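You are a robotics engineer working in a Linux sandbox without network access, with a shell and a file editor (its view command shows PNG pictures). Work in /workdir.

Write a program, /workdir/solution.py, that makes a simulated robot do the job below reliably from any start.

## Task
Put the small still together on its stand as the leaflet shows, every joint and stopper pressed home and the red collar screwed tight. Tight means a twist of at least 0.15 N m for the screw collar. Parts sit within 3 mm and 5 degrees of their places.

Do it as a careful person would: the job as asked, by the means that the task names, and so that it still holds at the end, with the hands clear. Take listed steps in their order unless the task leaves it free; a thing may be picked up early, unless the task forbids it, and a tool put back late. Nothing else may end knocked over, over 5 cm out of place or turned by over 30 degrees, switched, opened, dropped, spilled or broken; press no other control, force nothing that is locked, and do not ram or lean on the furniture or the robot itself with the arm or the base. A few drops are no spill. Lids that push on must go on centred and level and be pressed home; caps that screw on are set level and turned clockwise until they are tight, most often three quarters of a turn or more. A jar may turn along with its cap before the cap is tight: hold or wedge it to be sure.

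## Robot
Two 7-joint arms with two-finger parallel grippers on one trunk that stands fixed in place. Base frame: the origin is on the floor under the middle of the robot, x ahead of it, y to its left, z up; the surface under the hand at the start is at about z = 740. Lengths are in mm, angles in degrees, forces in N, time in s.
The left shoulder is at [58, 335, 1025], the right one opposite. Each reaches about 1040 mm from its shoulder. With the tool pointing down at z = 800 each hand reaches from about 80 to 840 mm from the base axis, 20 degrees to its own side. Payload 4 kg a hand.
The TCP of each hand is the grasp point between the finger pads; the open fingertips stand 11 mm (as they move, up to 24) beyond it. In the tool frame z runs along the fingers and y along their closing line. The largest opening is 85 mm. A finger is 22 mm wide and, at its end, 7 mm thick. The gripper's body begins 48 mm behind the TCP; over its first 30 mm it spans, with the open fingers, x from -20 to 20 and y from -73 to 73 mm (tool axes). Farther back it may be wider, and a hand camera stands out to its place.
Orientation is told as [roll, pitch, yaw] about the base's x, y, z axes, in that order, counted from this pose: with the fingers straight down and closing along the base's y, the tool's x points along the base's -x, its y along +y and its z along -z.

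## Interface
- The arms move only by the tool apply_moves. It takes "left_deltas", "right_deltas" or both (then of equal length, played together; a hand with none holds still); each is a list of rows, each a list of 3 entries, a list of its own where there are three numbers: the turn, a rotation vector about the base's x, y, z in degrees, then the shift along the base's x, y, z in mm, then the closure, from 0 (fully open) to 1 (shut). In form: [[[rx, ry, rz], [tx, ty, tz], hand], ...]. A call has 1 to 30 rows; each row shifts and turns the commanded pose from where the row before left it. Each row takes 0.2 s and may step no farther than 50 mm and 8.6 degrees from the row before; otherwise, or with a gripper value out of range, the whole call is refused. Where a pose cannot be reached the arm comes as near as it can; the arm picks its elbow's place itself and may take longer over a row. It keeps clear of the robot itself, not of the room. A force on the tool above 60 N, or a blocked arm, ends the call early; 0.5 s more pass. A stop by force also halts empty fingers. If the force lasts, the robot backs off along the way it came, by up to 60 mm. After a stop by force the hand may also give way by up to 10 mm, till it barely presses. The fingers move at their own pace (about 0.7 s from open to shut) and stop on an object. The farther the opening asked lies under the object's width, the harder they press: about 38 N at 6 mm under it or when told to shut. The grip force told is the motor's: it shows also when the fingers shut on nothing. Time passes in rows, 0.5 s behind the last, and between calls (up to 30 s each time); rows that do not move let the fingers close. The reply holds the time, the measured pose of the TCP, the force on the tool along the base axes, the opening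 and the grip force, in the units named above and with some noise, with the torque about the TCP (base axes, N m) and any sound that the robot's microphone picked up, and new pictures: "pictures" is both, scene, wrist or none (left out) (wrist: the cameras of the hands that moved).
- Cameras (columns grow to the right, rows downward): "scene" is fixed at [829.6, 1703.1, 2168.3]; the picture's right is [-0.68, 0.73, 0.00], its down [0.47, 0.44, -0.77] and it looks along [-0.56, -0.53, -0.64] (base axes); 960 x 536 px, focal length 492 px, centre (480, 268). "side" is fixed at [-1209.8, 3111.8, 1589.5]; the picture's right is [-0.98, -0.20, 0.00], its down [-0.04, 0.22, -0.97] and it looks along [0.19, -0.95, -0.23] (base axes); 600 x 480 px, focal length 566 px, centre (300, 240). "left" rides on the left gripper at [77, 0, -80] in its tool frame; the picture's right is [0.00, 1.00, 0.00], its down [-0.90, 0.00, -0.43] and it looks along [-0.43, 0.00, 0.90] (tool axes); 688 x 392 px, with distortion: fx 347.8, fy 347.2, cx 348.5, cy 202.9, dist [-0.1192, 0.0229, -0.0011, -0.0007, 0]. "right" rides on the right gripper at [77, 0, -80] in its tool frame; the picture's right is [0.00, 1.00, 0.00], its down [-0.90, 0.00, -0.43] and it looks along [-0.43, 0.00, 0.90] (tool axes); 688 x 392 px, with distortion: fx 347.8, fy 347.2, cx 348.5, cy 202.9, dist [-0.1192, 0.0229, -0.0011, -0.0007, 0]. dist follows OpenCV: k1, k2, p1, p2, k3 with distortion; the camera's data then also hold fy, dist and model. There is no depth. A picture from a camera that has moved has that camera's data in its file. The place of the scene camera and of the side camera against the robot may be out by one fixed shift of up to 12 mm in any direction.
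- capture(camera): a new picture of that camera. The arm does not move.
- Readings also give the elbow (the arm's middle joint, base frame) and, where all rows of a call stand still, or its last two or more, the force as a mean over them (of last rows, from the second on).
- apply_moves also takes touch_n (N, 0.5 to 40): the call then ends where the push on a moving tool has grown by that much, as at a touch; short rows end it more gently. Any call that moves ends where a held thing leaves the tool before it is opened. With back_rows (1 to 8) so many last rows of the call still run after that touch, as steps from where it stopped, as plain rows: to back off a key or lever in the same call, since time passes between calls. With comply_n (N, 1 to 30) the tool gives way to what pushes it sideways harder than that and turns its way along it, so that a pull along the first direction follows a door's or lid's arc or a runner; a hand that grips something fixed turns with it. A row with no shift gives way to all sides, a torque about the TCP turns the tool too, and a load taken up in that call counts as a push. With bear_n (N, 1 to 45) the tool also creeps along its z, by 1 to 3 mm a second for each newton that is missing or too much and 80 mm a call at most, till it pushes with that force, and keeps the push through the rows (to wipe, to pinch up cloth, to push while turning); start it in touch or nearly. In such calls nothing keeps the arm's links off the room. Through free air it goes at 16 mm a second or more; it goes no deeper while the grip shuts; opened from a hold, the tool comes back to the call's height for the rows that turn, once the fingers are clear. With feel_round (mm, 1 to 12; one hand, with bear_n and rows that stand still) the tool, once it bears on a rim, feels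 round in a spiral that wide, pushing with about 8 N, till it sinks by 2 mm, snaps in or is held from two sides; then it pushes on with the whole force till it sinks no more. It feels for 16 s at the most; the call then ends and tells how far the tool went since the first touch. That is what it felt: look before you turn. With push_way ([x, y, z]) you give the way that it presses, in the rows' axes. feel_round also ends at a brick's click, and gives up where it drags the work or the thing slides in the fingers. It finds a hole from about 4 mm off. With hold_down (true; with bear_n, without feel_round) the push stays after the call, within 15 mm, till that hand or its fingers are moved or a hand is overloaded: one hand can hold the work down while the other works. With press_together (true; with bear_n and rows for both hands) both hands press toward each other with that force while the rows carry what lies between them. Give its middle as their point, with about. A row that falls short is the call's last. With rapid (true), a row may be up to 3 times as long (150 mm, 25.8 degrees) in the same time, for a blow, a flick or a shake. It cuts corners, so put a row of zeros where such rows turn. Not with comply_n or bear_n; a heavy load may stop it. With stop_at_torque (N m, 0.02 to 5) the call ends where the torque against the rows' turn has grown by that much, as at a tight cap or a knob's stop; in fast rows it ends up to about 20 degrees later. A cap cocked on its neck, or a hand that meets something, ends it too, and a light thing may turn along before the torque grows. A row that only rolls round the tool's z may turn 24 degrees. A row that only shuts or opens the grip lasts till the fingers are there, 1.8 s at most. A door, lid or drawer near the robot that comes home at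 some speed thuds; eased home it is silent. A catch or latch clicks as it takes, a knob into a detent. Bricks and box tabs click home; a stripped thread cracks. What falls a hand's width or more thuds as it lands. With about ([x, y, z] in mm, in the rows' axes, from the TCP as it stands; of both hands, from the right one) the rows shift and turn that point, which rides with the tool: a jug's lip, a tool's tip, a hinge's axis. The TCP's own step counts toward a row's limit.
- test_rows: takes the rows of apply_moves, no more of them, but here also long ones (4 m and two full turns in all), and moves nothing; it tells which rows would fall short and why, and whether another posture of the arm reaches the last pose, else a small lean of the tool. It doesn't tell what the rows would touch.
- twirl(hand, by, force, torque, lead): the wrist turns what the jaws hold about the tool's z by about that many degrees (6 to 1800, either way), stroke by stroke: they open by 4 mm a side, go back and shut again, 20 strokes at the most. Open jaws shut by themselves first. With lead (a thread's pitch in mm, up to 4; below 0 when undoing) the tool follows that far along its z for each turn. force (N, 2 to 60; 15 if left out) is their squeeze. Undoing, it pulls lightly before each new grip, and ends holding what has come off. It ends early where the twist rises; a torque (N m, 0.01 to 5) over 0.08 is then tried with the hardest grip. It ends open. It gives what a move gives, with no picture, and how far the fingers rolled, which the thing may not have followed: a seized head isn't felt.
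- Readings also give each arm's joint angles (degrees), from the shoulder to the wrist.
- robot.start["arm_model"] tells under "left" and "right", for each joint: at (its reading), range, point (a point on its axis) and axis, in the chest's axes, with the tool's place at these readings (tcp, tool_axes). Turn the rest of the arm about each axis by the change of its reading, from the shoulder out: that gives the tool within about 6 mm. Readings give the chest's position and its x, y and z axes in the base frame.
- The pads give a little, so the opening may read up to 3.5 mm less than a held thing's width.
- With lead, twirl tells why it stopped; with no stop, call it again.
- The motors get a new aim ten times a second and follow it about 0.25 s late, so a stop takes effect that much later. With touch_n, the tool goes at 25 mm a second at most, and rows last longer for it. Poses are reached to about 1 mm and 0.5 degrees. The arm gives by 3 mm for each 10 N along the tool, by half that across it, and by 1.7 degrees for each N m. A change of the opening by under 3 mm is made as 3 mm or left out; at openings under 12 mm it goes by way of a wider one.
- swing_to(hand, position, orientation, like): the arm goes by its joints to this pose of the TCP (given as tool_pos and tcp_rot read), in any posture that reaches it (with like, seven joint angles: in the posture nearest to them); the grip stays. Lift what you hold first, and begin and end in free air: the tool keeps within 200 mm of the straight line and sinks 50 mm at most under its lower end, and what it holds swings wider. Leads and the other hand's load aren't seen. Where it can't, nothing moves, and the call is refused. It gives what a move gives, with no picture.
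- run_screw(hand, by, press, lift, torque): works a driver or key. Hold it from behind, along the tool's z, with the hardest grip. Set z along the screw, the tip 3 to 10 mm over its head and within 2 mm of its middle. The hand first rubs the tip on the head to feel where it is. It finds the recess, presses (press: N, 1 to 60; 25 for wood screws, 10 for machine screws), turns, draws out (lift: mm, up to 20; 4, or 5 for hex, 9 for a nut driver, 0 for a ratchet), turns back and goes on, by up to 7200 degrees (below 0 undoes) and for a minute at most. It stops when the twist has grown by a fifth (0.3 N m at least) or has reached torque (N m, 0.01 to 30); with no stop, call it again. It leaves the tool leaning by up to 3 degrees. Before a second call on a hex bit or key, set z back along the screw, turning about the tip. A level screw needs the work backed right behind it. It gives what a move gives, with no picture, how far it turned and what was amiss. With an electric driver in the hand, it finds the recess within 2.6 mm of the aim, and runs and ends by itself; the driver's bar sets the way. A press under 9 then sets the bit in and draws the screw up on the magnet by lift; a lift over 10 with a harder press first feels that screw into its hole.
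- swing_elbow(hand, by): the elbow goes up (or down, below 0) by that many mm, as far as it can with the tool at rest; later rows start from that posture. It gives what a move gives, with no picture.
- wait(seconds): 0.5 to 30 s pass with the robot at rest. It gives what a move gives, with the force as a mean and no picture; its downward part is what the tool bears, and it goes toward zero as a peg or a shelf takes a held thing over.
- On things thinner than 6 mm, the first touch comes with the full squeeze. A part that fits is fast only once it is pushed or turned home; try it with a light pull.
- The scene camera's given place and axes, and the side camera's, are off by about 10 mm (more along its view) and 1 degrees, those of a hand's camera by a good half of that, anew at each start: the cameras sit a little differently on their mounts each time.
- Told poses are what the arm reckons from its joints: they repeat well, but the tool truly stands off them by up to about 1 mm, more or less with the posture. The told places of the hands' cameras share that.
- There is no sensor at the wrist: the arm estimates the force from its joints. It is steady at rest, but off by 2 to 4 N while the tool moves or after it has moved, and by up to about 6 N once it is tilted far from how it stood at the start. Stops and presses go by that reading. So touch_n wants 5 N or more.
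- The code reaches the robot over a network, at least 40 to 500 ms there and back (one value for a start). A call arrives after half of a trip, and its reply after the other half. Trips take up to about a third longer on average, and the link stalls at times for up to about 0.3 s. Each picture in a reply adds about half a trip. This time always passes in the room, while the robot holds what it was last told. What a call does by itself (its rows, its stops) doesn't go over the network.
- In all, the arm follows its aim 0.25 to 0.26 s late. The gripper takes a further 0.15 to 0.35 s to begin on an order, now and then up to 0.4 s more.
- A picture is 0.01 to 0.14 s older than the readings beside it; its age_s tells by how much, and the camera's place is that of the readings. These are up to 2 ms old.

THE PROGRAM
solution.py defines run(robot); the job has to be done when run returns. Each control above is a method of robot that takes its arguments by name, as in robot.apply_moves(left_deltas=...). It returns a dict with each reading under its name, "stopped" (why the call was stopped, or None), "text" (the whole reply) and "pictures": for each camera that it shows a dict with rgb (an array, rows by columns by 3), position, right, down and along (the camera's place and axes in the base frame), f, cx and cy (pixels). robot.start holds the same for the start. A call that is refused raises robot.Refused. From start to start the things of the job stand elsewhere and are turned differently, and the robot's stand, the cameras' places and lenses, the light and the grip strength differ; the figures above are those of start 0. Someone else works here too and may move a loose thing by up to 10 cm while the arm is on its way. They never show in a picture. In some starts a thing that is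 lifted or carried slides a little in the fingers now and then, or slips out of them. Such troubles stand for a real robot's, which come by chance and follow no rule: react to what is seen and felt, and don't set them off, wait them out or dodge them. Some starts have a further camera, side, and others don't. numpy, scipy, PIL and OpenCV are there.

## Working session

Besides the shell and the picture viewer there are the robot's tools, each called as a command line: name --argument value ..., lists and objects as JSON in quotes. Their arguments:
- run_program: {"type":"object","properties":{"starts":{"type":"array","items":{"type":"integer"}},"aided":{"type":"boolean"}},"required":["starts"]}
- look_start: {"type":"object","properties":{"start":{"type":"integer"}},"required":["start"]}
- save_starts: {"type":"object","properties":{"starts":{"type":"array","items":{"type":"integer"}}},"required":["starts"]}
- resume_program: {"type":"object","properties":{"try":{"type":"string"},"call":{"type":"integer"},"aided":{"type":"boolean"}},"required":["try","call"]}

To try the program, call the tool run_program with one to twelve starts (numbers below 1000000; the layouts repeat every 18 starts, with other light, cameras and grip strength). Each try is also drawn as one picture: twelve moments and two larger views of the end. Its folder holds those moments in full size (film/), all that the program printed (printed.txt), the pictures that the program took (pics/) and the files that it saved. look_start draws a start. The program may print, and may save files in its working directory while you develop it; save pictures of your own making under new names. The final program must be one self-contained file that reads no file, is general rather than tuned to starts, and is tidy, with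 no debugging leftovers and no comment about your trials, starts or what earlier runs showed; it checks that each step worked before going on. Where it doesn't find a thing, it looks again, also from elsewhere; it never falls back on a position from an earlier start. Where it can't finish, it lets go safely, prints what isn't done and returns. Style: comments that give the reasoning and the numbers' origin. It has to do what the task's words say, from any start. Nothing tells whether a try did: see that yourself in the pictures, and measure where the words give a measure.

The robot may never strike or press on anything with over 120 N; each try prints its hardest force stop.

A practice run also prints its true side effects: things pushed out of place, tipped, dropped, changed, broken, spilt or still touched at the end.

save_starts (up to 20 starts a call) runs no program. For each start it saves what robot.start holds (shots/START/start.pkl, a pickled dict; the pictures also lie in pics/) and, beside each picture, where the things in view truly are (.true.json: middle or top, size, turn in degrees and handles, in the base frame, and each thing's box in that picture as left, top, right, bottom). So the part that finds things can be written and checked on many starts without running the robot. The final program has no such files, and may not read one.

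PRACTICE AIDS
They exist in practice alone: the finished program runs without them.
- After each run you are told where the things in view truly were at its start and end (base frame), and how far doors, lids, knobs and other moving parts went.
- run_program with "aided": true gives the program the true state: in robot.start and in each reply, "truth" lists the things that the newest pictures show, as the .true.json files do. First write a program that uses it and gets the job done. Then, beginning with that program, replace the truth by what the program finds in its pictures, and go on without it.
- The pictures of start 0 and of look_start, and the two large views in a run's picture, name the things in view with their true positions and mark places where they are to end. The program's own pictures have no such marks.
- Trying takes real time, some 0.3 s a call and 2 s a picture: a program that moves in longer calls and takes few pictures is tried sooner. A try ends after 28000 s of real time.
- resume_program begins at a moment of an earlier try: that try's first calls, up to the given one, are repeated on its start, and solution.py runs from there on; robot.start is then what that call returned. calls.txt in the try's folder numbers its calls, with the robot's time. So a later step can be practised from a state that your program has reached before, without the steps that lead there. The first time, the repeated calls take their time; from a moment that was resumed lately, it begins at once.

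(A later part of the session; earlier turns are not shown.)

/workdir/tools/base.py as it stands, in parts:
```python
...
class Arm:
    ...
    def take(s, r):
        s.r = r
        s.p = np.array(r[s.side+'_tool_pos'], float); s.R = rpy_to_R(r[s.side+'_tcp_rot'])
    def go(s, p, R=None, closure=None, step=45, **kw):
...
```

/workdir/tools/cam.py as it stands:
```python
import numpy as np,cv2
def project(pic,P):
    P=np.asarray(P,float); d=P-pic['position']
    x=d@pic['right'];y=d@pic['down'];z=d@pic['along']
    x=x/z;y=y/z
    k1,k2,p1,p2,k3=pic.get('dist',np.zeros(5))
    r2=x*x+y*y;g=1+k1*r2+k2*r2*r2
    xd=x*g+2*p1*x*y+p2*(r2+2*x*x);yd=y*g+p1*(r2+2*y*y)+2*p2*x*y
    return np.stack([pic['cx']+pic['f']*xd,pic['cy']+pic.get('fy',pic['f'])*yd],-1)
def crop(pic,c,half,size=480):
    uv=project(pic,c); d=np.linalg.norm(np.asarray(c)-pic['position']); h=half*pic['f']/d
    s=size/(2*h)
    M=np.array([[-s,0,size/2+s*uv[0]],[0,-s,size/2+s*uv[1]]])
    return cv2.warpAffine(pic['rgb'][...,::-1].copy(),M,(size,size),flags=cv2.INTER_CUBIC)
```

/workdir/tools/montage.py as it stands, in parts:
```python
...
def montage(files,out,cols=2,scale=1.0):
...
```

View /workdir/tmp/m1.png

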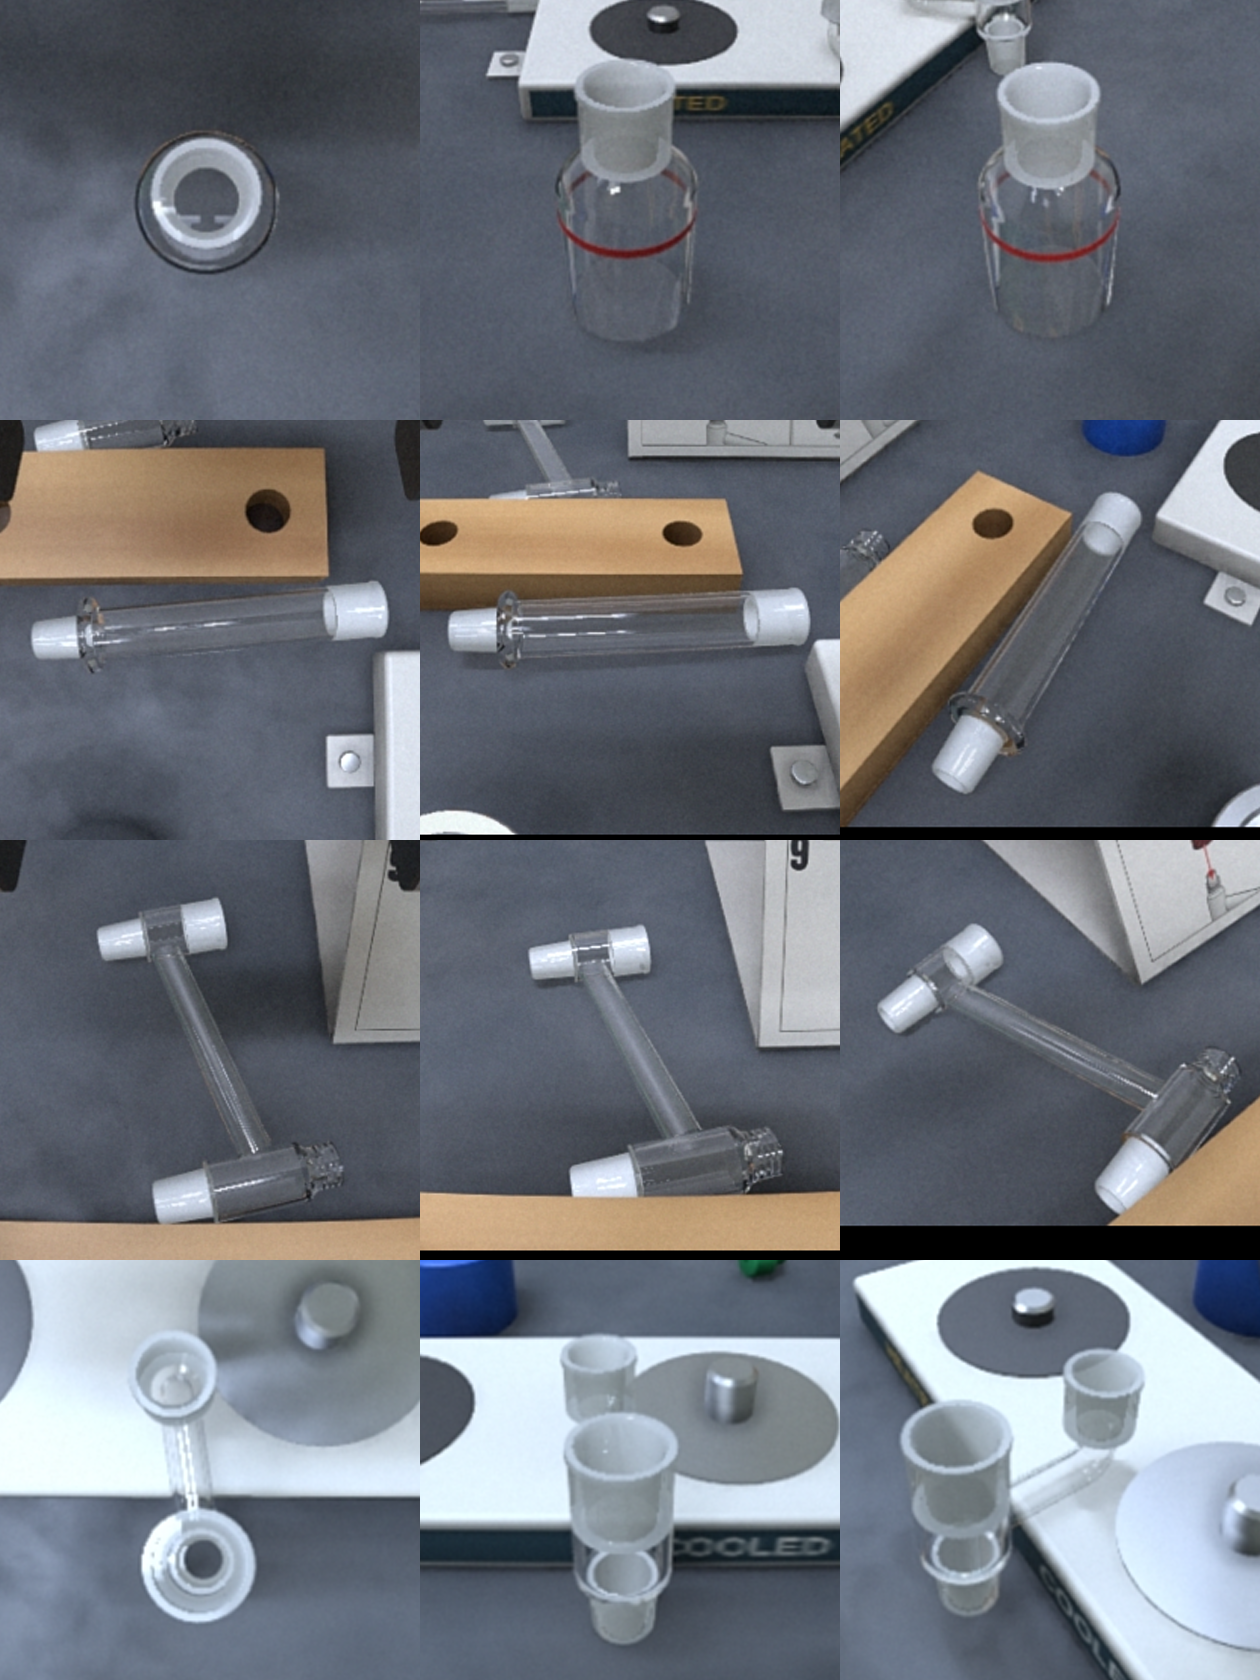

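View /workdir/tmp/m2.png

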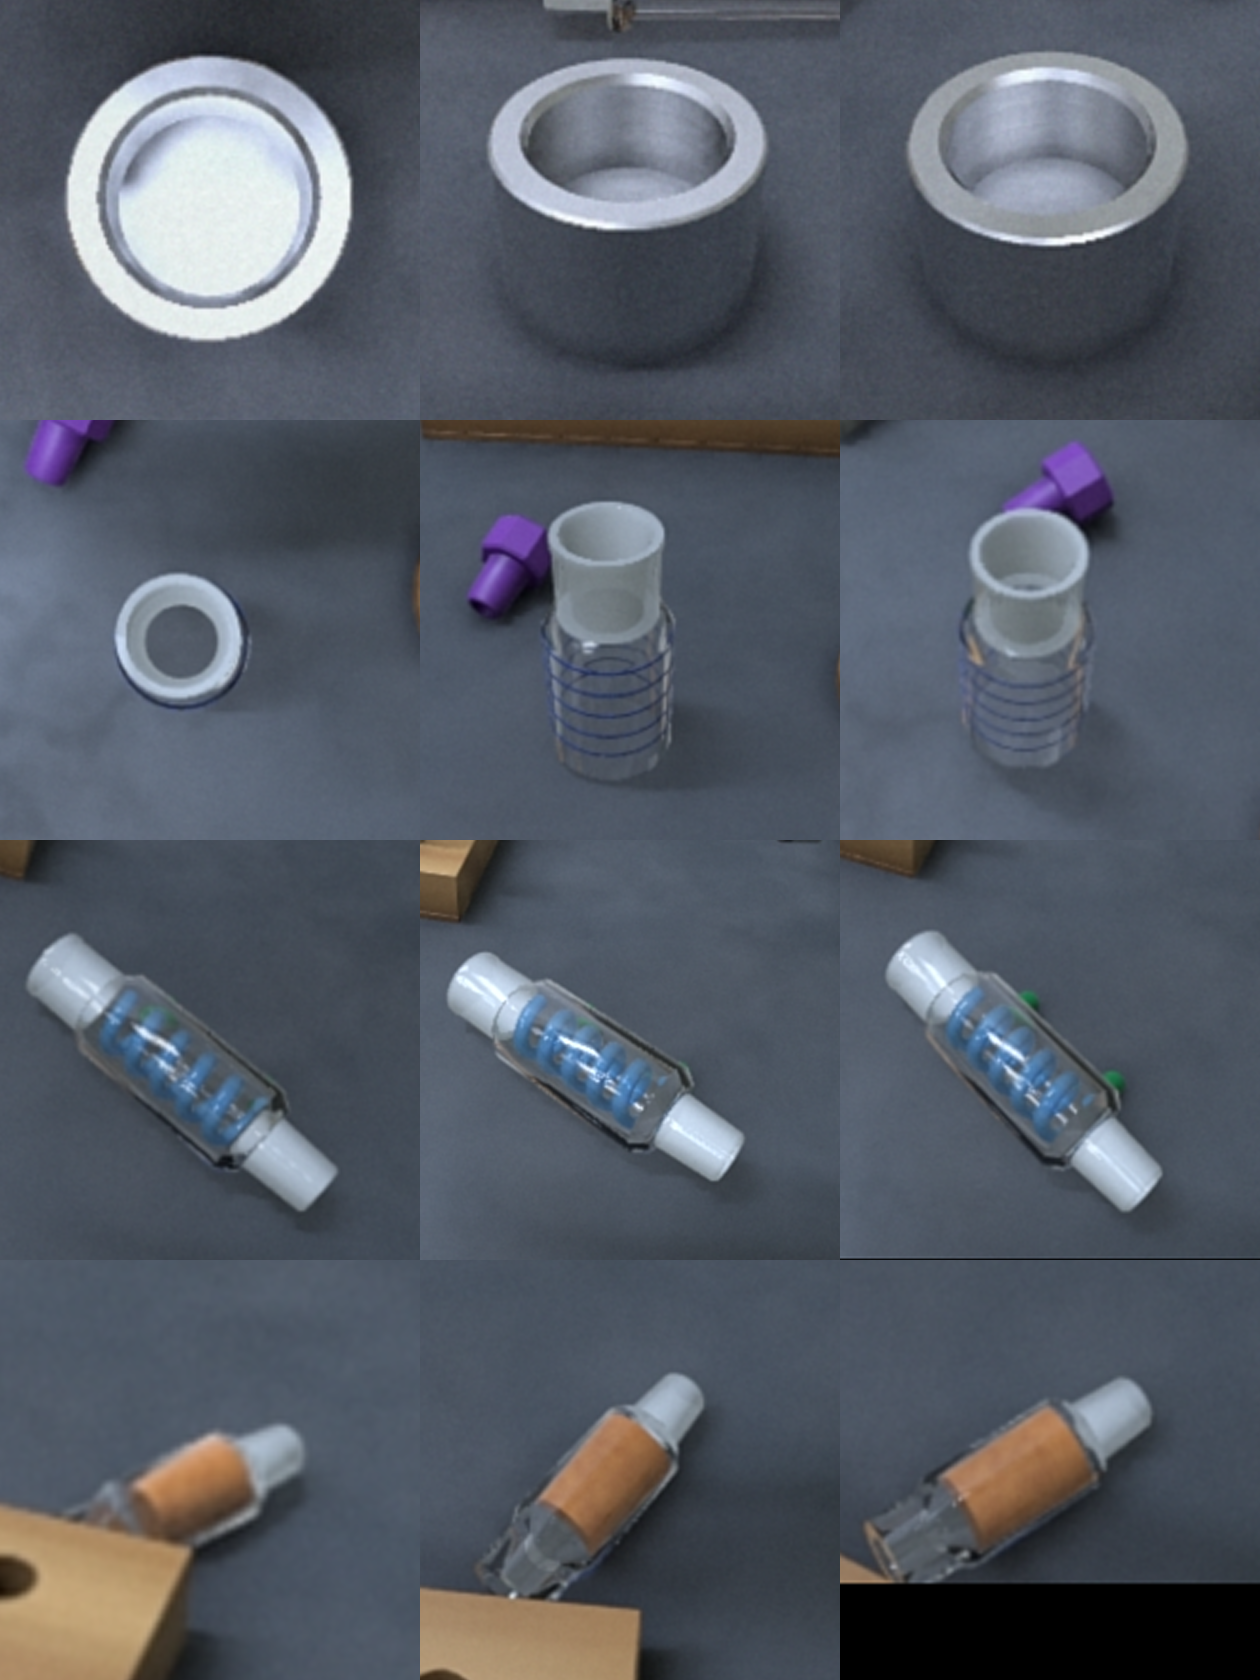

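```bash
cd /workdir; python3 - <<'EOF'
import pickle,numpy as np,sys,cv2
sys.path.insert(0,'tools')
from cam import *;from montage import montage
log,T=pickle.load(open('runs/004_start0/log.pkl','rb'))
ims=[]
for i,h in ((5,50),(6,50),(15,60),(21,45),(22,45),(32,22),(33,22),(35,25),(36,25),(41,40),(50,20),(51,20),(53,25),(54,25),(57,65),(58,65)):
    l=log[i]; ims.append(crop(l['pic'],T[l['tag']]['centre'],h,330))
montage(ims,'tmp/m1.png',4)
montage([log[i]['pic']['rgb'][::-1,::-1,::-1].copy() for i in (23,24,50,14)],'tmp/m2.png',2)
EOF
```

```text
(no output)
```

View /workdir/tmp/m1.png

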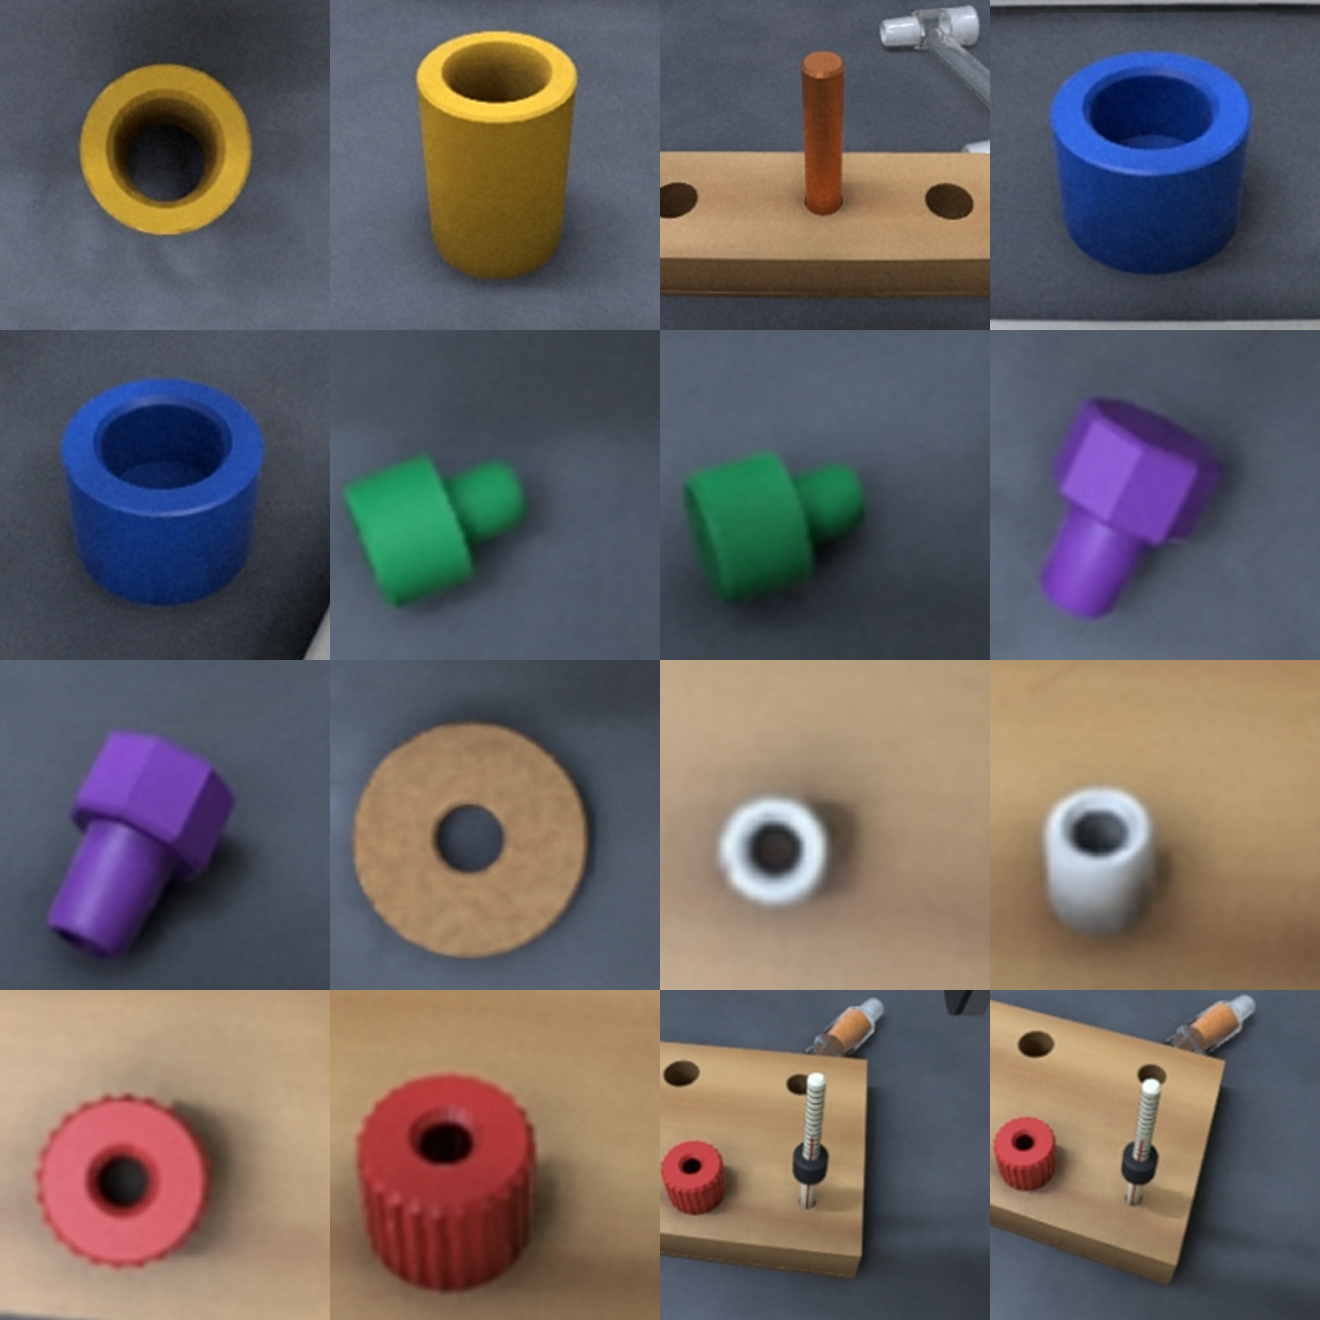

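View /workdir/tmp/m2.png

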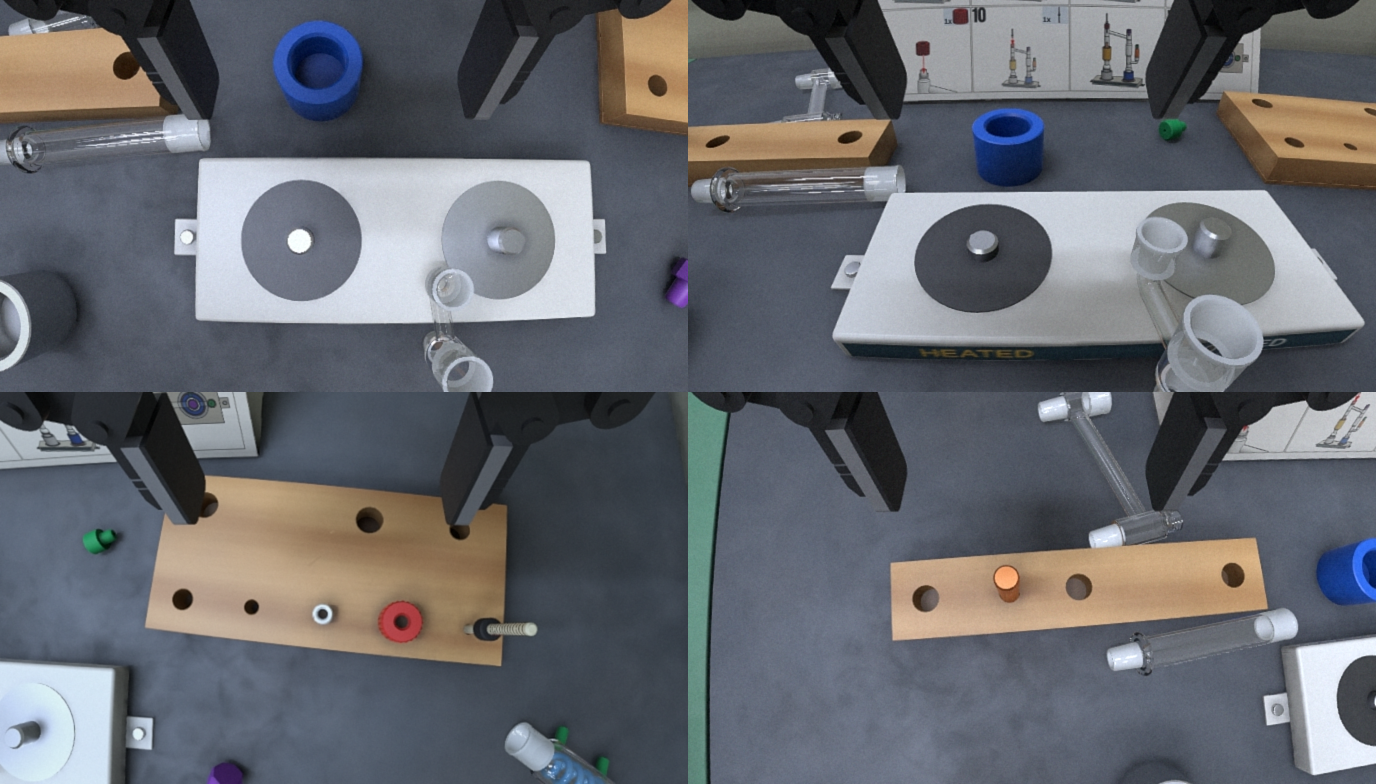

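```bash
cd /workdir; cat > tools/kin0.py <<'EOF'
import numpy as np,pickle
from scipy.spatial.transform import Rotation as Rot
def fk(m,q):
    R=np.eye(3);t=np.zeros(3)
    for i in range(7):
        a=np.array(m['axis'][i]);a/=np.linalg.norm(a);p=np.array(m['point'][i])
        Ri=Rot.from_rotvec(a*np.radians(q[i]-m['at'][i])).as_matrix()
        t=t+R@(p-Ri@p);R=R@Ri
    return R@np.array(m['tcp'])+t+[0,0,1024.8],R@np.array(m['tool_axes']).T
def zero(m):
    R=np.eye(3);t=np.zeros(3)
    for i in range(7):
        a=np.array(m['axis'][i]);a/=np.linalg.norm(a);p=np.array(m['point'][i])
        print(i,(R@p+t).round(1),(R@a).round(3))
        Ri=Rot.from_rotvec(a*np.radians(-m['at'][i])).as_matrix()
        t=t+R@(p-Ri@p);R=R@Ri
    print((R@np.array(m['tcp'])+t).round(1),(R@np.array(m['tool_axes']).T).round(3))
if __name__=='__main__':
    d=pickle.load(open('shots/0/start.pkl','rb'))
    log,T=pickle.load(open('runs/004_start0/log.pkl','rb'))
    for l in log[::4]:
        p,R=fk(d['arm_model'][l['side']],l['q'])
        pic=l['pic'];C=np.array([pic['right'],pic['down'],pic['along']]).T
        print(l['side'],(p-l['p']).round(1),np.degrees(Rot.from_matrix(R@l['R'].T).as_rotvec()).round(2),(l['R'].T@(pic['position']-l['p'])).round(1),np.degrees(Rot.from_matrix(l['R'].T@C).as_rotvec()).round(2))
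    for s in (0,5):
        d=pickle.load(open(f'shots/{s}/start.pkl','rb'))
        zero(d['arm_model']['left']);zero(d['arm_model']['right'])
EOF
python3 tools/kin0.py
python3 - <<'EOF'
import pickle,numpy as np,cv2,sys
sys.path.insert(0,'/workdir/tools')
from cam import *;from montage import montage
ims=[]
for s in (0,1,2,3,6,10,12,14):
    d=pickle.load(open(f'/workdir/shots/{s}/start.pkl','rb'));pic=d['pictures']['right']
    X,Y=np.meshgrid(np.arange(1150,300,-2.),np.arange(-450,-800,-1.),indexing='ij')
    uv=project(pic,np.stack([X,Y,X*0+740],-1)).astype(np.float32)
    im=cv2.remap(pic['rgb'][...,::-1].copy(),uv[...,0],uv[...,1],cv2.INTER_LINEAR)
    for y in range(-450,-800,-50): cv2.line(im,(-450-y,0),(-450-y,425),(0,255,255) if y%100==0 else (0,120,120),1)
    ims.append(im)
montage(ims,'/workdir/tmp/m.png',4)
for s in range(18):
    d=pickle.load(open(f'/workdir/shots/{s}/start.pkl','rb'));print(s,d['pictures']['scene']['position'],d['pictures']['scene']['along'],end=' | ')
EOF
```

```text
left [ 0.1 -0.7 -0.1] [-0.09  0.09 -0.1 ] [ 75.9  -0.2 -80.7] [-20.02 -19.93  88.47]
left [-0.   0.2 -0. ] [-0.02  0.06 -0.01] [ 77.    0.5 -80.5] [-19.94 -19.92  88.41]
left [-0.2 -0.3 -0.1] [-0.08  0.05 -0.01] [ 76.3   0.3 -80.4] [-20.02 -19.92  88.38]
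left [-0.5  0.5 -0.2] [ 0.07  0.01 -0.04] [ 76.2   0.2 -80.1] [-20.05 -19.97  88.44]
left [-0.2 -0.1  0.2] [ 0.04 -0.03  0.04] [ 76.4   0.5 -80.5] [-20.04 -19.85  88.4 ]
left [-0.1  0.1 -0.5] [-0.02  0.02  0.1 ] [ 76.3   0.1 -80.6] [-20.05 -19.98  88.33]
left [-0.2 -0.1 -0.1] [-0.01  0.02  0.01] [ 76.    0.  -80.1] [-20.06 -19.88  88.41]
right [0.2 0.1 0.3] [-0.01 -0.08 -0.06] [ 78.1  -1.1 -79.3] [-20.   -20.03  88.42]
right [-0.4  0.4 -0.3] [-0.01  0.01  0.15] [ 76.6  -1.  -79.4] [-20.1  -19.87  88.37]
right [-0.2  0.1  0.3] [ 0.02 -0.08 -0.  ] [ 77.1  -1.3 -79.2] [-20.05 -19.97  88.42]
right [0.1 0.5 0.5] [ 0.   -0.05  0.13] [ 77.4  -1.1 -79.2] [-20.1  -19.92  88.41]
right [ 0.3 -0.   0.3] [ 0.01 -0.01  0.04] [ 76.6  -1.1 -79.1] [-20.07 -19.93  88.37]
right [ 0.1 -0.6  0.6] [-0.03 -0.03 -0.08] [ 76.8  -1.4 -78.8] [-20.07 -19.94  88.44]
right [ 0.1 -0.3 -0.4] [-0.09  0.05 -0.06] [ 77.4  -1.  -79.4] [-20.02 -19.98  88.42]
right [-0.   0.8  0. ] [ 0.04 -0.02  0.12] [ 76.4  -0.9 -79.3] [-20.02 -19.94  88.31]
0 [  60.   330.  -128.4] [ 0.  0. -1.]
1 [ 60.  335.4   0. ] [0. 1. 0.]
2 [ 60.  341.7 210.4] [0. 0. 1.]
3 [ 60.  335.4 420.8] [ 0.  1. -0.]
4 [ 60.  329.  629.2] [-0. -0.  1.]
5 [ 60.  328.8 735.1] [0. 1. 0.]
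6 [ 60.  328.6 902.5] [-0. -0.  1.]
[  59.9  328.6 1044.6] [[-1.  0. -0.]
 [-0. -1. -0.]
 [-0. -0.  1.]]
0 [  60.  -330.  -128.4] [0. 0. 1.]
1 [  60.  -335.4   -0. ] [-0.  1.  0.]
2 [  60.  -341.7  210.4] [ 0.  0. -1.]
3 [  60.  -335.4  420.8] [-0.  1.  0.]
4 [  60.1 -329.   629.2] [-0.  0. -1.]
5 [  60.  -328.9  735.1] [-0.  1.  0.]
6 [  60.  -328.7  902.6] [-0.  0. -1.]
[  60.1 -328.8 1044.6] [[-1.  0.  0.]
 [-0. -1. -0.]
 [ 0. -0.  1.]]
0 [  60.   330.  -128.4] [ 0.  0. -1.]
1 [ 60.  335.4  -0. ] [0. 1. 0.]
2 [ 60.  341.7 210.4] [0. 0. 1.]
3 [ 60.  335.4 420.7] [0. 1. 0.]
4 [ 59.9 329.  629.2] [ 0. -0.  1.]
5 [ 60.  328.8 735.1] [-0.  1.  0.]
6 [ 59.9 328.7 902.6] [-0.  0.  1.]
[  59.9  328.7 1044.6] [[-1.  0. -0.]
 [-0. -1.  0.]
 [-0.  0.  1.]]
0 [  60.  -330.  -128.4] [0. 0. 1.]
1 [  60.1 -335.4    0. ] [-0.  1.  0.]
2 [  60.  -341.7  210.3] [ 0.  0. -1.]
3 [  59.9 -335.4  420.8] [0. 1. 0.]
4 [  60.  -329.1  629.2] [-0.  0. -1.]
5 [  60.  -328.8  735.1] [0. 1. 0.]
6 [  60.  -328.7  902.6] [-0.  0. -1.]
[  60.  -328.6 1044.6] [[-1. -0.  0.]
 [ 0. -1. -0.]
 [ 0. -0.  1.]]
0 [ 829.6 1703.1 2168.3] [-0.56   -0.5262 -0.64  ] | 1 [-1223.   2690.7  1561.5] [ 0.2322 -0.9311 -0.2811] | 2 [ 604.7 1921.5 2156.4] [-0.5161 -0.5993 -0.612 ] | 3 [-726.4 3013.7 1990.9] [ 0.0154 -0.9214 -0.3884] | 4 [-587.7 2642.  2135.9] [-0.0743 -0.8473 -0.5259] | 5 [-640.5 2566.4 2291.8] [-0.0391 -0.8035 -0.5941] | 6 [-724.  3232.6 1657.3] [ 0.0241 -0.9683 -0.2487] | 7 [-969.5 2840.2 1462.3] [ 0.0977 -0.9742 -0.2033] | 8 [-579.9 2621.5 2145.8] [-0.0676 -0.8463 -0.5283] | 9 [-654.9 2475.  2236.3] [-0.0292 -0.8146 -0.5793] | 10 [-662.  2515.  2297.5] [-0.0385 -0.8024 -0.5955] | 11 [-747.6 3101.9 1839. ] [ 0.0411 -0.9456 -0.3228] | 12 [ 509.8 1882.2 2260.8] [-0.4748 -0.5659 -0.6741] | 13 [-402.  2758.8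 1403.6] [-0.1594 -0.971  -0.1781] | 14 [ 735.6 1590.7 2309. ] [-0.5258 -0.4757 -0.7052] | 15 [ 912.9 1585.  2136.8] [-0.5919 -0.5045 -0.6286] | 16 [-881.  2204.7 2150.2] [ 0.024  -0.7271 -0.6862] | 17 [-650.5 2228.3 2210.5] [-0.0428 -0.7167 -0.696 ] | 
```

View /workdir/tmp/m.png

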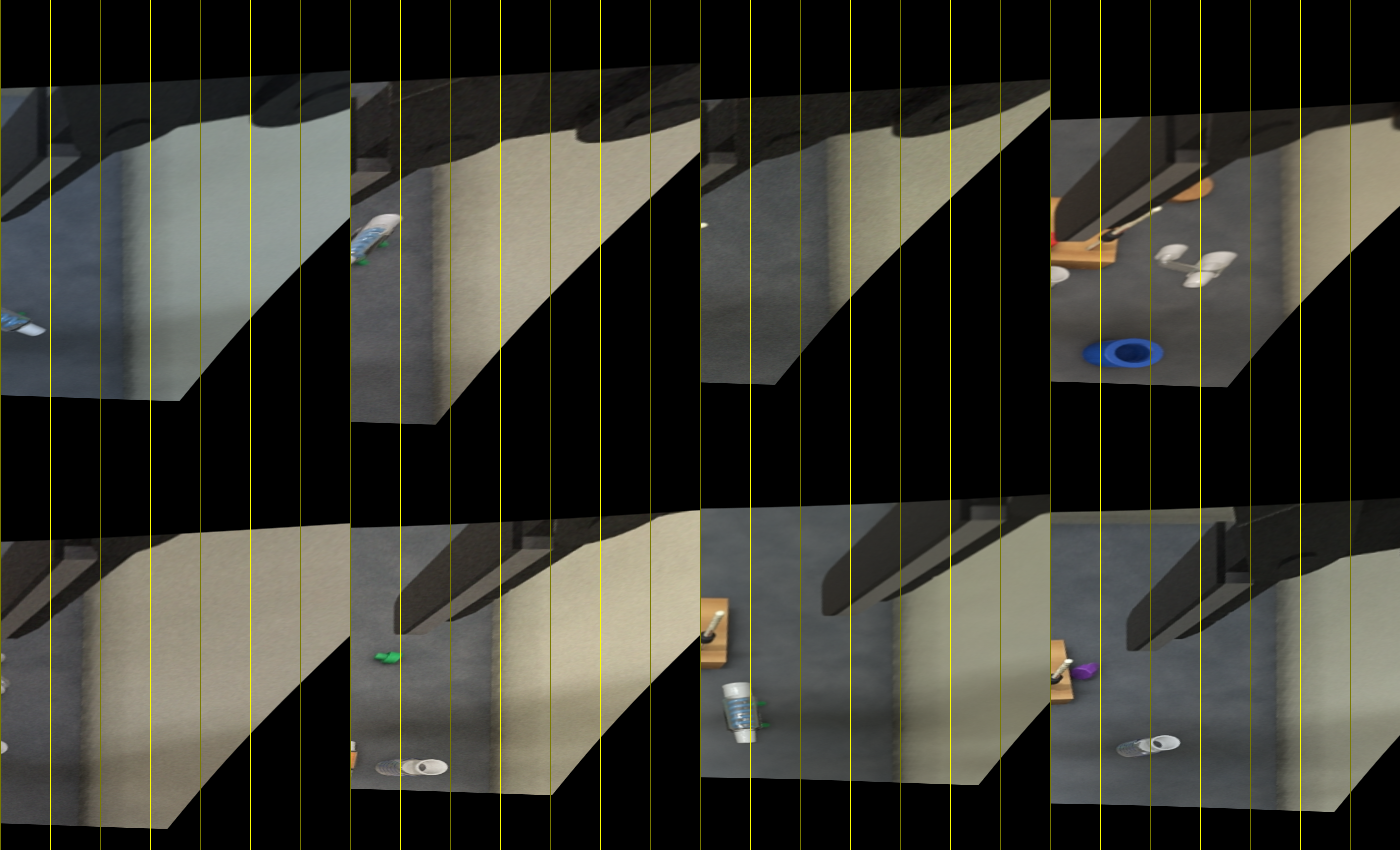

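```bash
cd /workdir; mkdir -p src; cat > src/a_head.py <<'EOF'
"""Builds the small still of the leaflet on its stand.

Lengths are in mm, forces in N, angles in degrees. A pose is a 4 x 4 matrix in the base frame.
"""
import itertools
import math
from dataclasses import dataclass, field

import cv2
import numpy as np
from scipy import ndimage
from scipy.spatial.transform import Rotation

X, Y, Z = np.eye(3)
SIDES = ("left", "right")


# ---------------------------------------------------------------- poses

def unit(v):
    v = np.asarray(v, float)
    return v / np.maximum(np.linalg.norm(v, axis=-1, keepdims=True), 1e-12)


def turn(rotvec):
    """Rotation matrices of rotation vectors."""
    v = np.asarray(rotvec, float)
    return Rotation.from_rotvec(v.reshape(-1, 3), degrees=True).as_matrix().reshape(v.shape + (3,))


def turn_of(R):
    """Rotation vectors of rotation matrices."""
    R = np.asarray(R, float)
    return Rotation.from_matrix(R.reshape(-1, 3, 3)).as_rotvec(degrees=True).reshape(R.shape[:-1])


def pose(R=np.eye(3), p=(0.0, 0.0, 0.0)):
    R, p = np.asarray(R, float), np.asarray(p, float)
    T = np.zeros(np.broadcast_shapes(R.shape[:-2], p.shape[:-1]) + (4, 4))
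    T[..., :3, :3], T[..., :3, 3], T[..., 3, 3] = R, p, 1.0
    return T


def spin(angle, axis=Z):
    return pose(turn(np.multiply.outer(angle, axis)))


def shifted(T, by):
    return pose(p=by) @ T


def inverse(T):
    R = np.swapaxes(T[..., :3, :3], -1, -2)
    return pose(R, -np.einsum("...ij,...j->...i", R, T[..., :3, 3]))


def carry(T, points):
    """Points (n x 3) moved by one pose or by each of many."""
    return np.asarray(points, float) @ np.swapaxes(T[..., :3, :3], -1, -2) + T[..., None, :3, 3]


def frame(z, x):
    """The rotation whose z is along z and whose x is as near to x as can be."""
    z = unit(z)
    y = unit(np.cross(z, x))
    return np.stack(np.broadcast_arrays(np.cross(y, z), y, z), -1)


def angle_between(a, b):
    return np.degrees(np.arccos(np.clip(np.sum(unit(a) * unit(b), -1), -1, 1)))


def wrap(angle):
    return (np.asarray(angle) + 180.0) % 360.0 - 180.0


def heading(v):
    return np.degrees(np.arctan2(v[..., 1], v[..., 0]))


def level(angle):
    """The level unit vector with that heading."""
    a = np.radians(angle)
    return np.stack([np.cos(a), np.sin(a), 0 * a], -1)

EOF
cat > src/b_kin.py <<'EOF'

# ---------------------------------------------------------------- arm kinematics

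TOOL_DOWN = np.diag([-1.0, 1.0, -1.0])  # the tool's axes where roll, pitch and yaw read zero


def told_pose(reply, side):
    R = Rotation.from_euler("xyz", reply[side + "_tcp_rot"], degrees=True).as_matrix()
    return pose(R @ TOOL_DOWN, reply[side + "_tool_pos"])


def axis_turn(axis, angle):
    K = np.cross(np.eye(3), axis)
    a = np.radians(angle)[..., None, None]
    return np.eye(3) + np.sin(a) * K + (1 - np.cos(a)) * (K @ K)


class Kinematics:
    """One arm as robot.start tells it, turned back to where all joints read zero (straight up)."""

    def __init__(self, start, side):
        model = start["arm_model"][side]
        self.low, self.high = np.array(model["range"], float).T
        T = pose(np.array(start["chest axes"]).T, start["chest position"])
        self.points, self.axes = np.zeros((7, 3)), np.zeros((7, 3))
        for j, (point, axis, at) in enumerate(zip(model["point"], unit(model["axis"]), model["at"])):
            self.points[j], self.axes[j] = carry(T, [point])[0], T[:3, :3] @ axis
            R = turn(-at * axis)
            T = T @ pose(R, point - R @ point)
        self.tool = T @ pose(frame(model["tool_axes"][2], model["tool_axes"][0]), model["tcp"])
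        self.shoulder = np.append(self.points[0, :2], self.points[1, 2])
        self.upper, self.fore, self.wrist = np.diff([*self.points[[1, 3, 5], 2], self.tool[2, 3]])
        self.signs = np.sign(self.axes.sum(1))

    def forward(self, q):
        """Tool poses, and a point on and the direction of every joint's axis."""
        R, t, points, axes = np.eye(3), np.zeros(q.shape[:-1] + (3,)), [], []
        for j in range(7):
            points.append(t + R @ self.points[j])
            R = R @ axis_turn(self.axes[j], q[..., j])
            t = points[-1] - R @ self.points[j]
            axes.append(R @ self.axes[j])
        return pose(R, t) @ self.tool, np.stack(points, -2), np.stack(axes, -2)

    def follow(self, q, T, rounds=4):
        """Joint angles near q that reach T (damped Newton steps), and whether they do."""
        for i in range(rounds + 1):
            now, points, axes = self.forward(q)
            # Turns count at a lever of 300 mm, about the hand's length.
            miss = np.concatenate([T[..., :3, 3] - now[..., :3, 3],
                                   300 * np.radians(turn_of(T[..., :3, :3] @ np.swapaxes(now[..., :3, :3], -1, -2)))], -1)
            if i == rounds:
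                return q, (np.linalg.norm(miss, axis=-1) < 1.0) & (self.slack(q) > 0)
            J = np.concatenate([np.cross(axes, now[..., None, :3, 3] - points), 300 * axes], -1)
            step = J @ np.linalg.solve(np.swapaxes(J, -1, -2) @ J + 16 * np.eye(6), miss[..., None])
            q = q + np.degrees(step[..., 0])

    def slack(self, q):
        """How far the nearest joint is from its end; a nearly straight elbow counts as an end."""
        return np.minimum(np.minimum(q - self.low, self.high - q).min(-1), q[..., 3] - 10)

    def postures(self, T, swivel, flip):
        """Closed-form joint angles with the elbow turned by swivel from its highest place and the wrist
        bent to the side flip (+1 or -1). Offsets of up to 12 mm in the arm are left to follow()."""
        to_wrist = T[..., :3, 3] - self.wrist * T[..., :3, 2] - self.shoulder
        d = np.linalg.norm(to_wrist, axis=-1, keepdims=True)
        u = to_wrist / d
        along = (self.upper ** 2 - self.fore ** 2 + d ** 2) / (2 * d)
        out = np.sqrt(np.maximum(self.upper ** 2 - along ** 2, 1.0))
        up = unit(Z - u * u[..., 2:])
        s = np.radians(swivel)[..., None]
        elbow = along * u + out * (np.cos(s) * up + np.sin(s) * np.cross(u, up))
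        R3 = frame(elbow, to_wrist - elbow)
        bend = angle_between(elbow, to_wrist - elbow)
        R7 = np.swapaxes(R3 @ axis_turn(Y, bend), -1, -2) @ T[..., :3, :3] @ self.tool[:3, :3].T

        def zyz(R, side):
            return [np.degrees(np.arctan2(side * R[..., 1, 2], side * R[..., 0, 2])),
                    side * np.degrees(np.arccos(np.clip(R[..., 2, 2], -1, 1))),
                    np.degrees(np.arctan2(side * R[..., 2, 1], -side * R[..., 2, 0]))]
        q = np.stack(np.broadcast_arrays(*zyz(R3, 1), bend, *zyz(R7, flip)), -1) * self.signs
        return q, (d[..., 0] < self.upper + self.fore) & (self.slack(q) > 0)

EOF
cat src/a_head.py src/b_kin.py > tmp/k.py; cat >> tmp/k.py <<'EOF'
import pickle,time
d=pickle.load(open('shots/0/start.pkl','rb'))
log,T=pickle.load(open('runs/004_start0/log.pkl','rb'))
K={s:Kinematics(d,s) for s in SIDES}
np.set_printoptions(precision=1,suppress=True,linewidth=150)
for l in log[::6]:
    k=K[l['side']];T,P,A=k.forward(np.array(l['q']))
    print(l['side'],T[:3,3]-l['p'],P[3],l['q'])
    q,ok=k.postures(pose(l['R'],l['p']),np.array([-40,0,40.]),1)
    q2,ok2=k.follow(q,pose(l['R'],l['p']))
    print(ok,ok2,np.abs(q2-q).max(1),q2[0],k.forward(q2)[1][:,3,1])
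t=time.time();q,ok=k.postures(pose(l['R'],l['p']),np.random.uniform(-60,60,10000),1);print(time.time()-t);k.follow(q,pose(l['R'],l['p']));print(time.time()-t)
for l in log[37:59:3]: print(K['right'].forward(np.array(l['q']))[1][[3,5]].ravel())
EOF
python3 tmp/k.py
```

```text
left [-0.1 -0.4 -0.1] [ 279.   448.4 1364. ] [-26.4, 37.0, -57.4, 81.9, 31.1, 78.0, 147.9]
[ True  True  True] [ True  True  True] [1.5 0.2 1.6] [-28.6  39.6 -63.5  81.9  35.4  80.1 144.4] [464.3 316.8 161.8]
left [-0.9 -0.  -0.4] [ 177.7  663.1 1253.7] [-68.5, 57.9, -93.9, 142.0, 92.9, 61.2, 98.2]
[ True  True  True] [ True  True False] [2.6 0.1 2.8] [-67.7  38.2 -75.6 142.   95.3  34.8  97.3] [570.1 363.5 181.7]
left [-0.7  0.9 -0.2] [ 334.9  475.8 1308.1] [-26.1, 48.5, -70.6, 110.5, 80.9, 55.5, 97.7]
[ True  True  True] [ True  True  True] [1.6 0.3 1.7] [-23.5  43.7 -63.4 110.4  76.7  48.8  99.6] [452.4 281.4  95. ]
left [-0.2  1.   0.1] [ 421.6  531.5 1100.4] [-27.3, 80.5, -100.1, 83.1, 102.6, 87.1, 124.0]
[ True  True  True] [ True  True  True] [1.3 0.2 1.4] [-21.1  51.9 -52.9  83.3  63.9  48.2 130. ] [455.9 306.2 149.5]
left [-0.3  0.2 -0.1] [ 333.7  283.8 1340.9] [11.1, 41.9, -43.8, 103.6, 70.5, 47.1, 85.3]
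[ True  True  True] [ True  True  True] [1.5 0.2 1.5] [  4.4  48.3 -57.5 103.3  78.5  57.2  81.6] [314.7 187.9  37.5]
right [ 0.  -0.3 -0.5] [ 324.2 -193.6 1322.7] [28.5, 45.4, -33.5, 89.4, 60.5, 50.4, 88.9]
[ True  True  True] [ True  True  True] [1.4 0.2 1.3] [ 78.7  49.9  54.2  91.8 -35.9  37.9 162. ] [ -12.7 -131.1 -227.5]
right [-0.2  0.4  0.3] [ 364.2 -462.  1284. ] [-21.8, 52.8, -73.4, 123.0, 92.4, 61.1, 77.1]
[ True  True  True] [ True  True  True] [1.8 0.3 1.7] [  68.4   41.3   65.7  126.   -80.4   29.7 -126.5] [ -70.7 -258.6 -429.5]
right [ 0.2  0.4 -0.1] [ 219.5 -492.5 1378.8] [-43.4, 33.5, -61.6, 141.4, 102.3, 32.6, 76.5]
[ True  True  True] [ True  True  True] [2.6 0.4 2.3] [ 54.1  35.4  75.5 144.5 -96.8  38.5 -81.7] [-134.  -331.8 -534.4]
right [ 0.1 -0.2  0.6] [ 348.3 -500.7 1279.5] [-29.4, 53.4, -48.2, 76.0, 53.1, 45.3, 150.8]
[ True  True  True] [ True  True  True] [1.3 0.2 1.3] [  20.1   51.9   51.7   78.6  -59.9   49.8 -135.1] [-222.3 -365.7 -507.7]
right [0.1 0.7 0.1] [ 287.5 -457.4 1355.1] [-27.7, 38.9, -45.5, 103.5, 58.9, 33.5, 128.6]
[ True False  True] [ True False  True] [1.6 0.3 1.5] [  40.8   42.7   62.1  106.2  -68.1   42.3 -124.6] [-147.3 -329.  -506.6]
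0.015264272689819336
0.3771383762359619
[ 315.  -536.7 1288.3  410.4 -251.5 1196.6]
[ 193.2 -525.2 1373.1  316.1 -293.2 1200.2]
[ 127.9 -534.3 1386.5  308.4 -358.8 1198.2]
[ 129.  -522.7 1392.5  364.7 -423.9 1209.5]
[ 348.8 -531.6 1255.1  630.1 -396.9 1215.5]
[ 336.1 -531.2 1270.6  539.5 -298.  1214.7]
[ 284.9 -527.4 1320.7  521.  -352.8 1208.4]
[ 283.7 -528.  1321.3  526.7 -353.5 1224.4]
```

```bash
cd /workdir; cat src/a_head.py src/b_kin.py > solution.py; cat >> solution.py <<'EOF'
import time,pickle
CAM=pose(frame([-0.4305,0,0.9026],[0,1,0]),[77,0,-80])
def rpy(R): return list(map(float,Rotation.from_matrix(R@TOOL_DOWN).as_euler('xyz',degrees=True)))
def run(robot):
    np.set_printoptions(precision=1,suppress=True,linewidth=150)
    K={s:Kinematics(robot.start,s) for s in SIDES}
    Q={s:np.array(robot.start[s+'_joint angles']) for s in SIDES}
    log=[];T0={t['name']:t for t in robot.start['truth']}
    st={'r':robot.start}
    def shot(s,tag):
        r=robot.capture(camera=s)
        for t in r['truth']: T0[t['name']]=t
        log.append(dict(tag=tag,side=s,pic=r['pictures'][s],T=told_pose(st['r'],s),q=Q[s],gap=st['r'][s+'_finger_gap']))
    def go(s,T):
        k=K[s]
        sw,fl=np.meshgrid(np.arange(-60,61,10.),[1,-1]);sw=sw.ravel();fl=fl.ravel()
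        q,ok=k.postures(T,sw,fl);q,ok2=k.follow(q,T);ok&=ok2
        P=k.forward(q)[1]
        ok&=(P[:,3,1]>-460)&(np.abs(P[:,3,1])>130)
        if not ok.any(): print('unreachable',T[:3,3]);return False
        c=np.abs(sw)+0.3*np.abs(q-Q[s]).sum(1)+5*np.maximum(0,20-k.slack(q))+1e6*~ok
        q=q[np.argmin(c)]
        n=int(np.ceil(np.abs(q-Q[s]).max()/70));q0=Q[s]
        for i in range(1,n+1):
            qi=q0+(q-q0)*i/n;Ti=k.forward(qi)[0];t=time.time();c0=st['r']['clock']
            try: r=robot.swing_to(hand=s,position=list(map(float,Ti[:3,3])),orientation=rpy(Ti[:3,:3]),like=list(map(float,qi)))
            except robot.Refused as e: print('refused',e);return False
            st['r']=r;Q[s]=np.array(r[s+'_joint angles'])
            print(s,'dq',np.abs(q-q0).max().round()/n,'err',Q[s]-qi,told_pose(r,s)[:3,3]-Ti[:3,3],r['stopped'],'dt %.1f real %.1f'%(r['clock']-c0,time.time()-t))
        return True
    print('begin',time.time())
    for s in SIDES:
        sg=1 if s=='left' else -1
        shot(s,'start')
        for x,y in ((430,130),(640,130),(830,150),(830,390),(640,390),(430,390)):
            yaw=180 if x>500 else 180
            C=pose(frame(-Z,[0,-1,0]),[x,sg*y,1150])
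            if go(s,C@inverse(CAM)): shot(s,'survey')
        for yaw,tilt,az in ((180,25,0),(100,25,-sg*70),(260,25,sg*40),(0,10,0),(0,40,0)):
            ray=-Z*math.cos(math.radians(tilt))+level(az)*math.sin(math.radians(tilt))
            C=pose(frame(ray,level(yaw+90)),np.array([570,40,770])-ray*290)
            if go(s,C@inverse(CAM)): shot(s,'stand')
        go(s,pose(turn([0,0,sg*90])@TOOL_DOWN,[400,sg*380,1080]))
        for c in (0.5,0.9,0):
            st['r']=robot.apply_moves(**{s+'_deltas':[[[0,0,0],[0,0,0],c]]});shot(s,'fingers')
        for d in ([0,0,-50],[0,0,50],[50,0,0],[-50,0,0]):
            r=robot.apply_moves(**{s+'_deltas':[[[0,0,0],list(np.array(d)/5.),0]]*10});st['r']=r
            Q[s]=np.array(r[s+'_joint angles']);print('rows',Q[s],r[s+'_elbow'])
    print(st['r']['text'])
    print('end',time.time())
    pickle.dump((log,T0),open('log.pkl','wb'))
EOF
```

```text
(no output)
```

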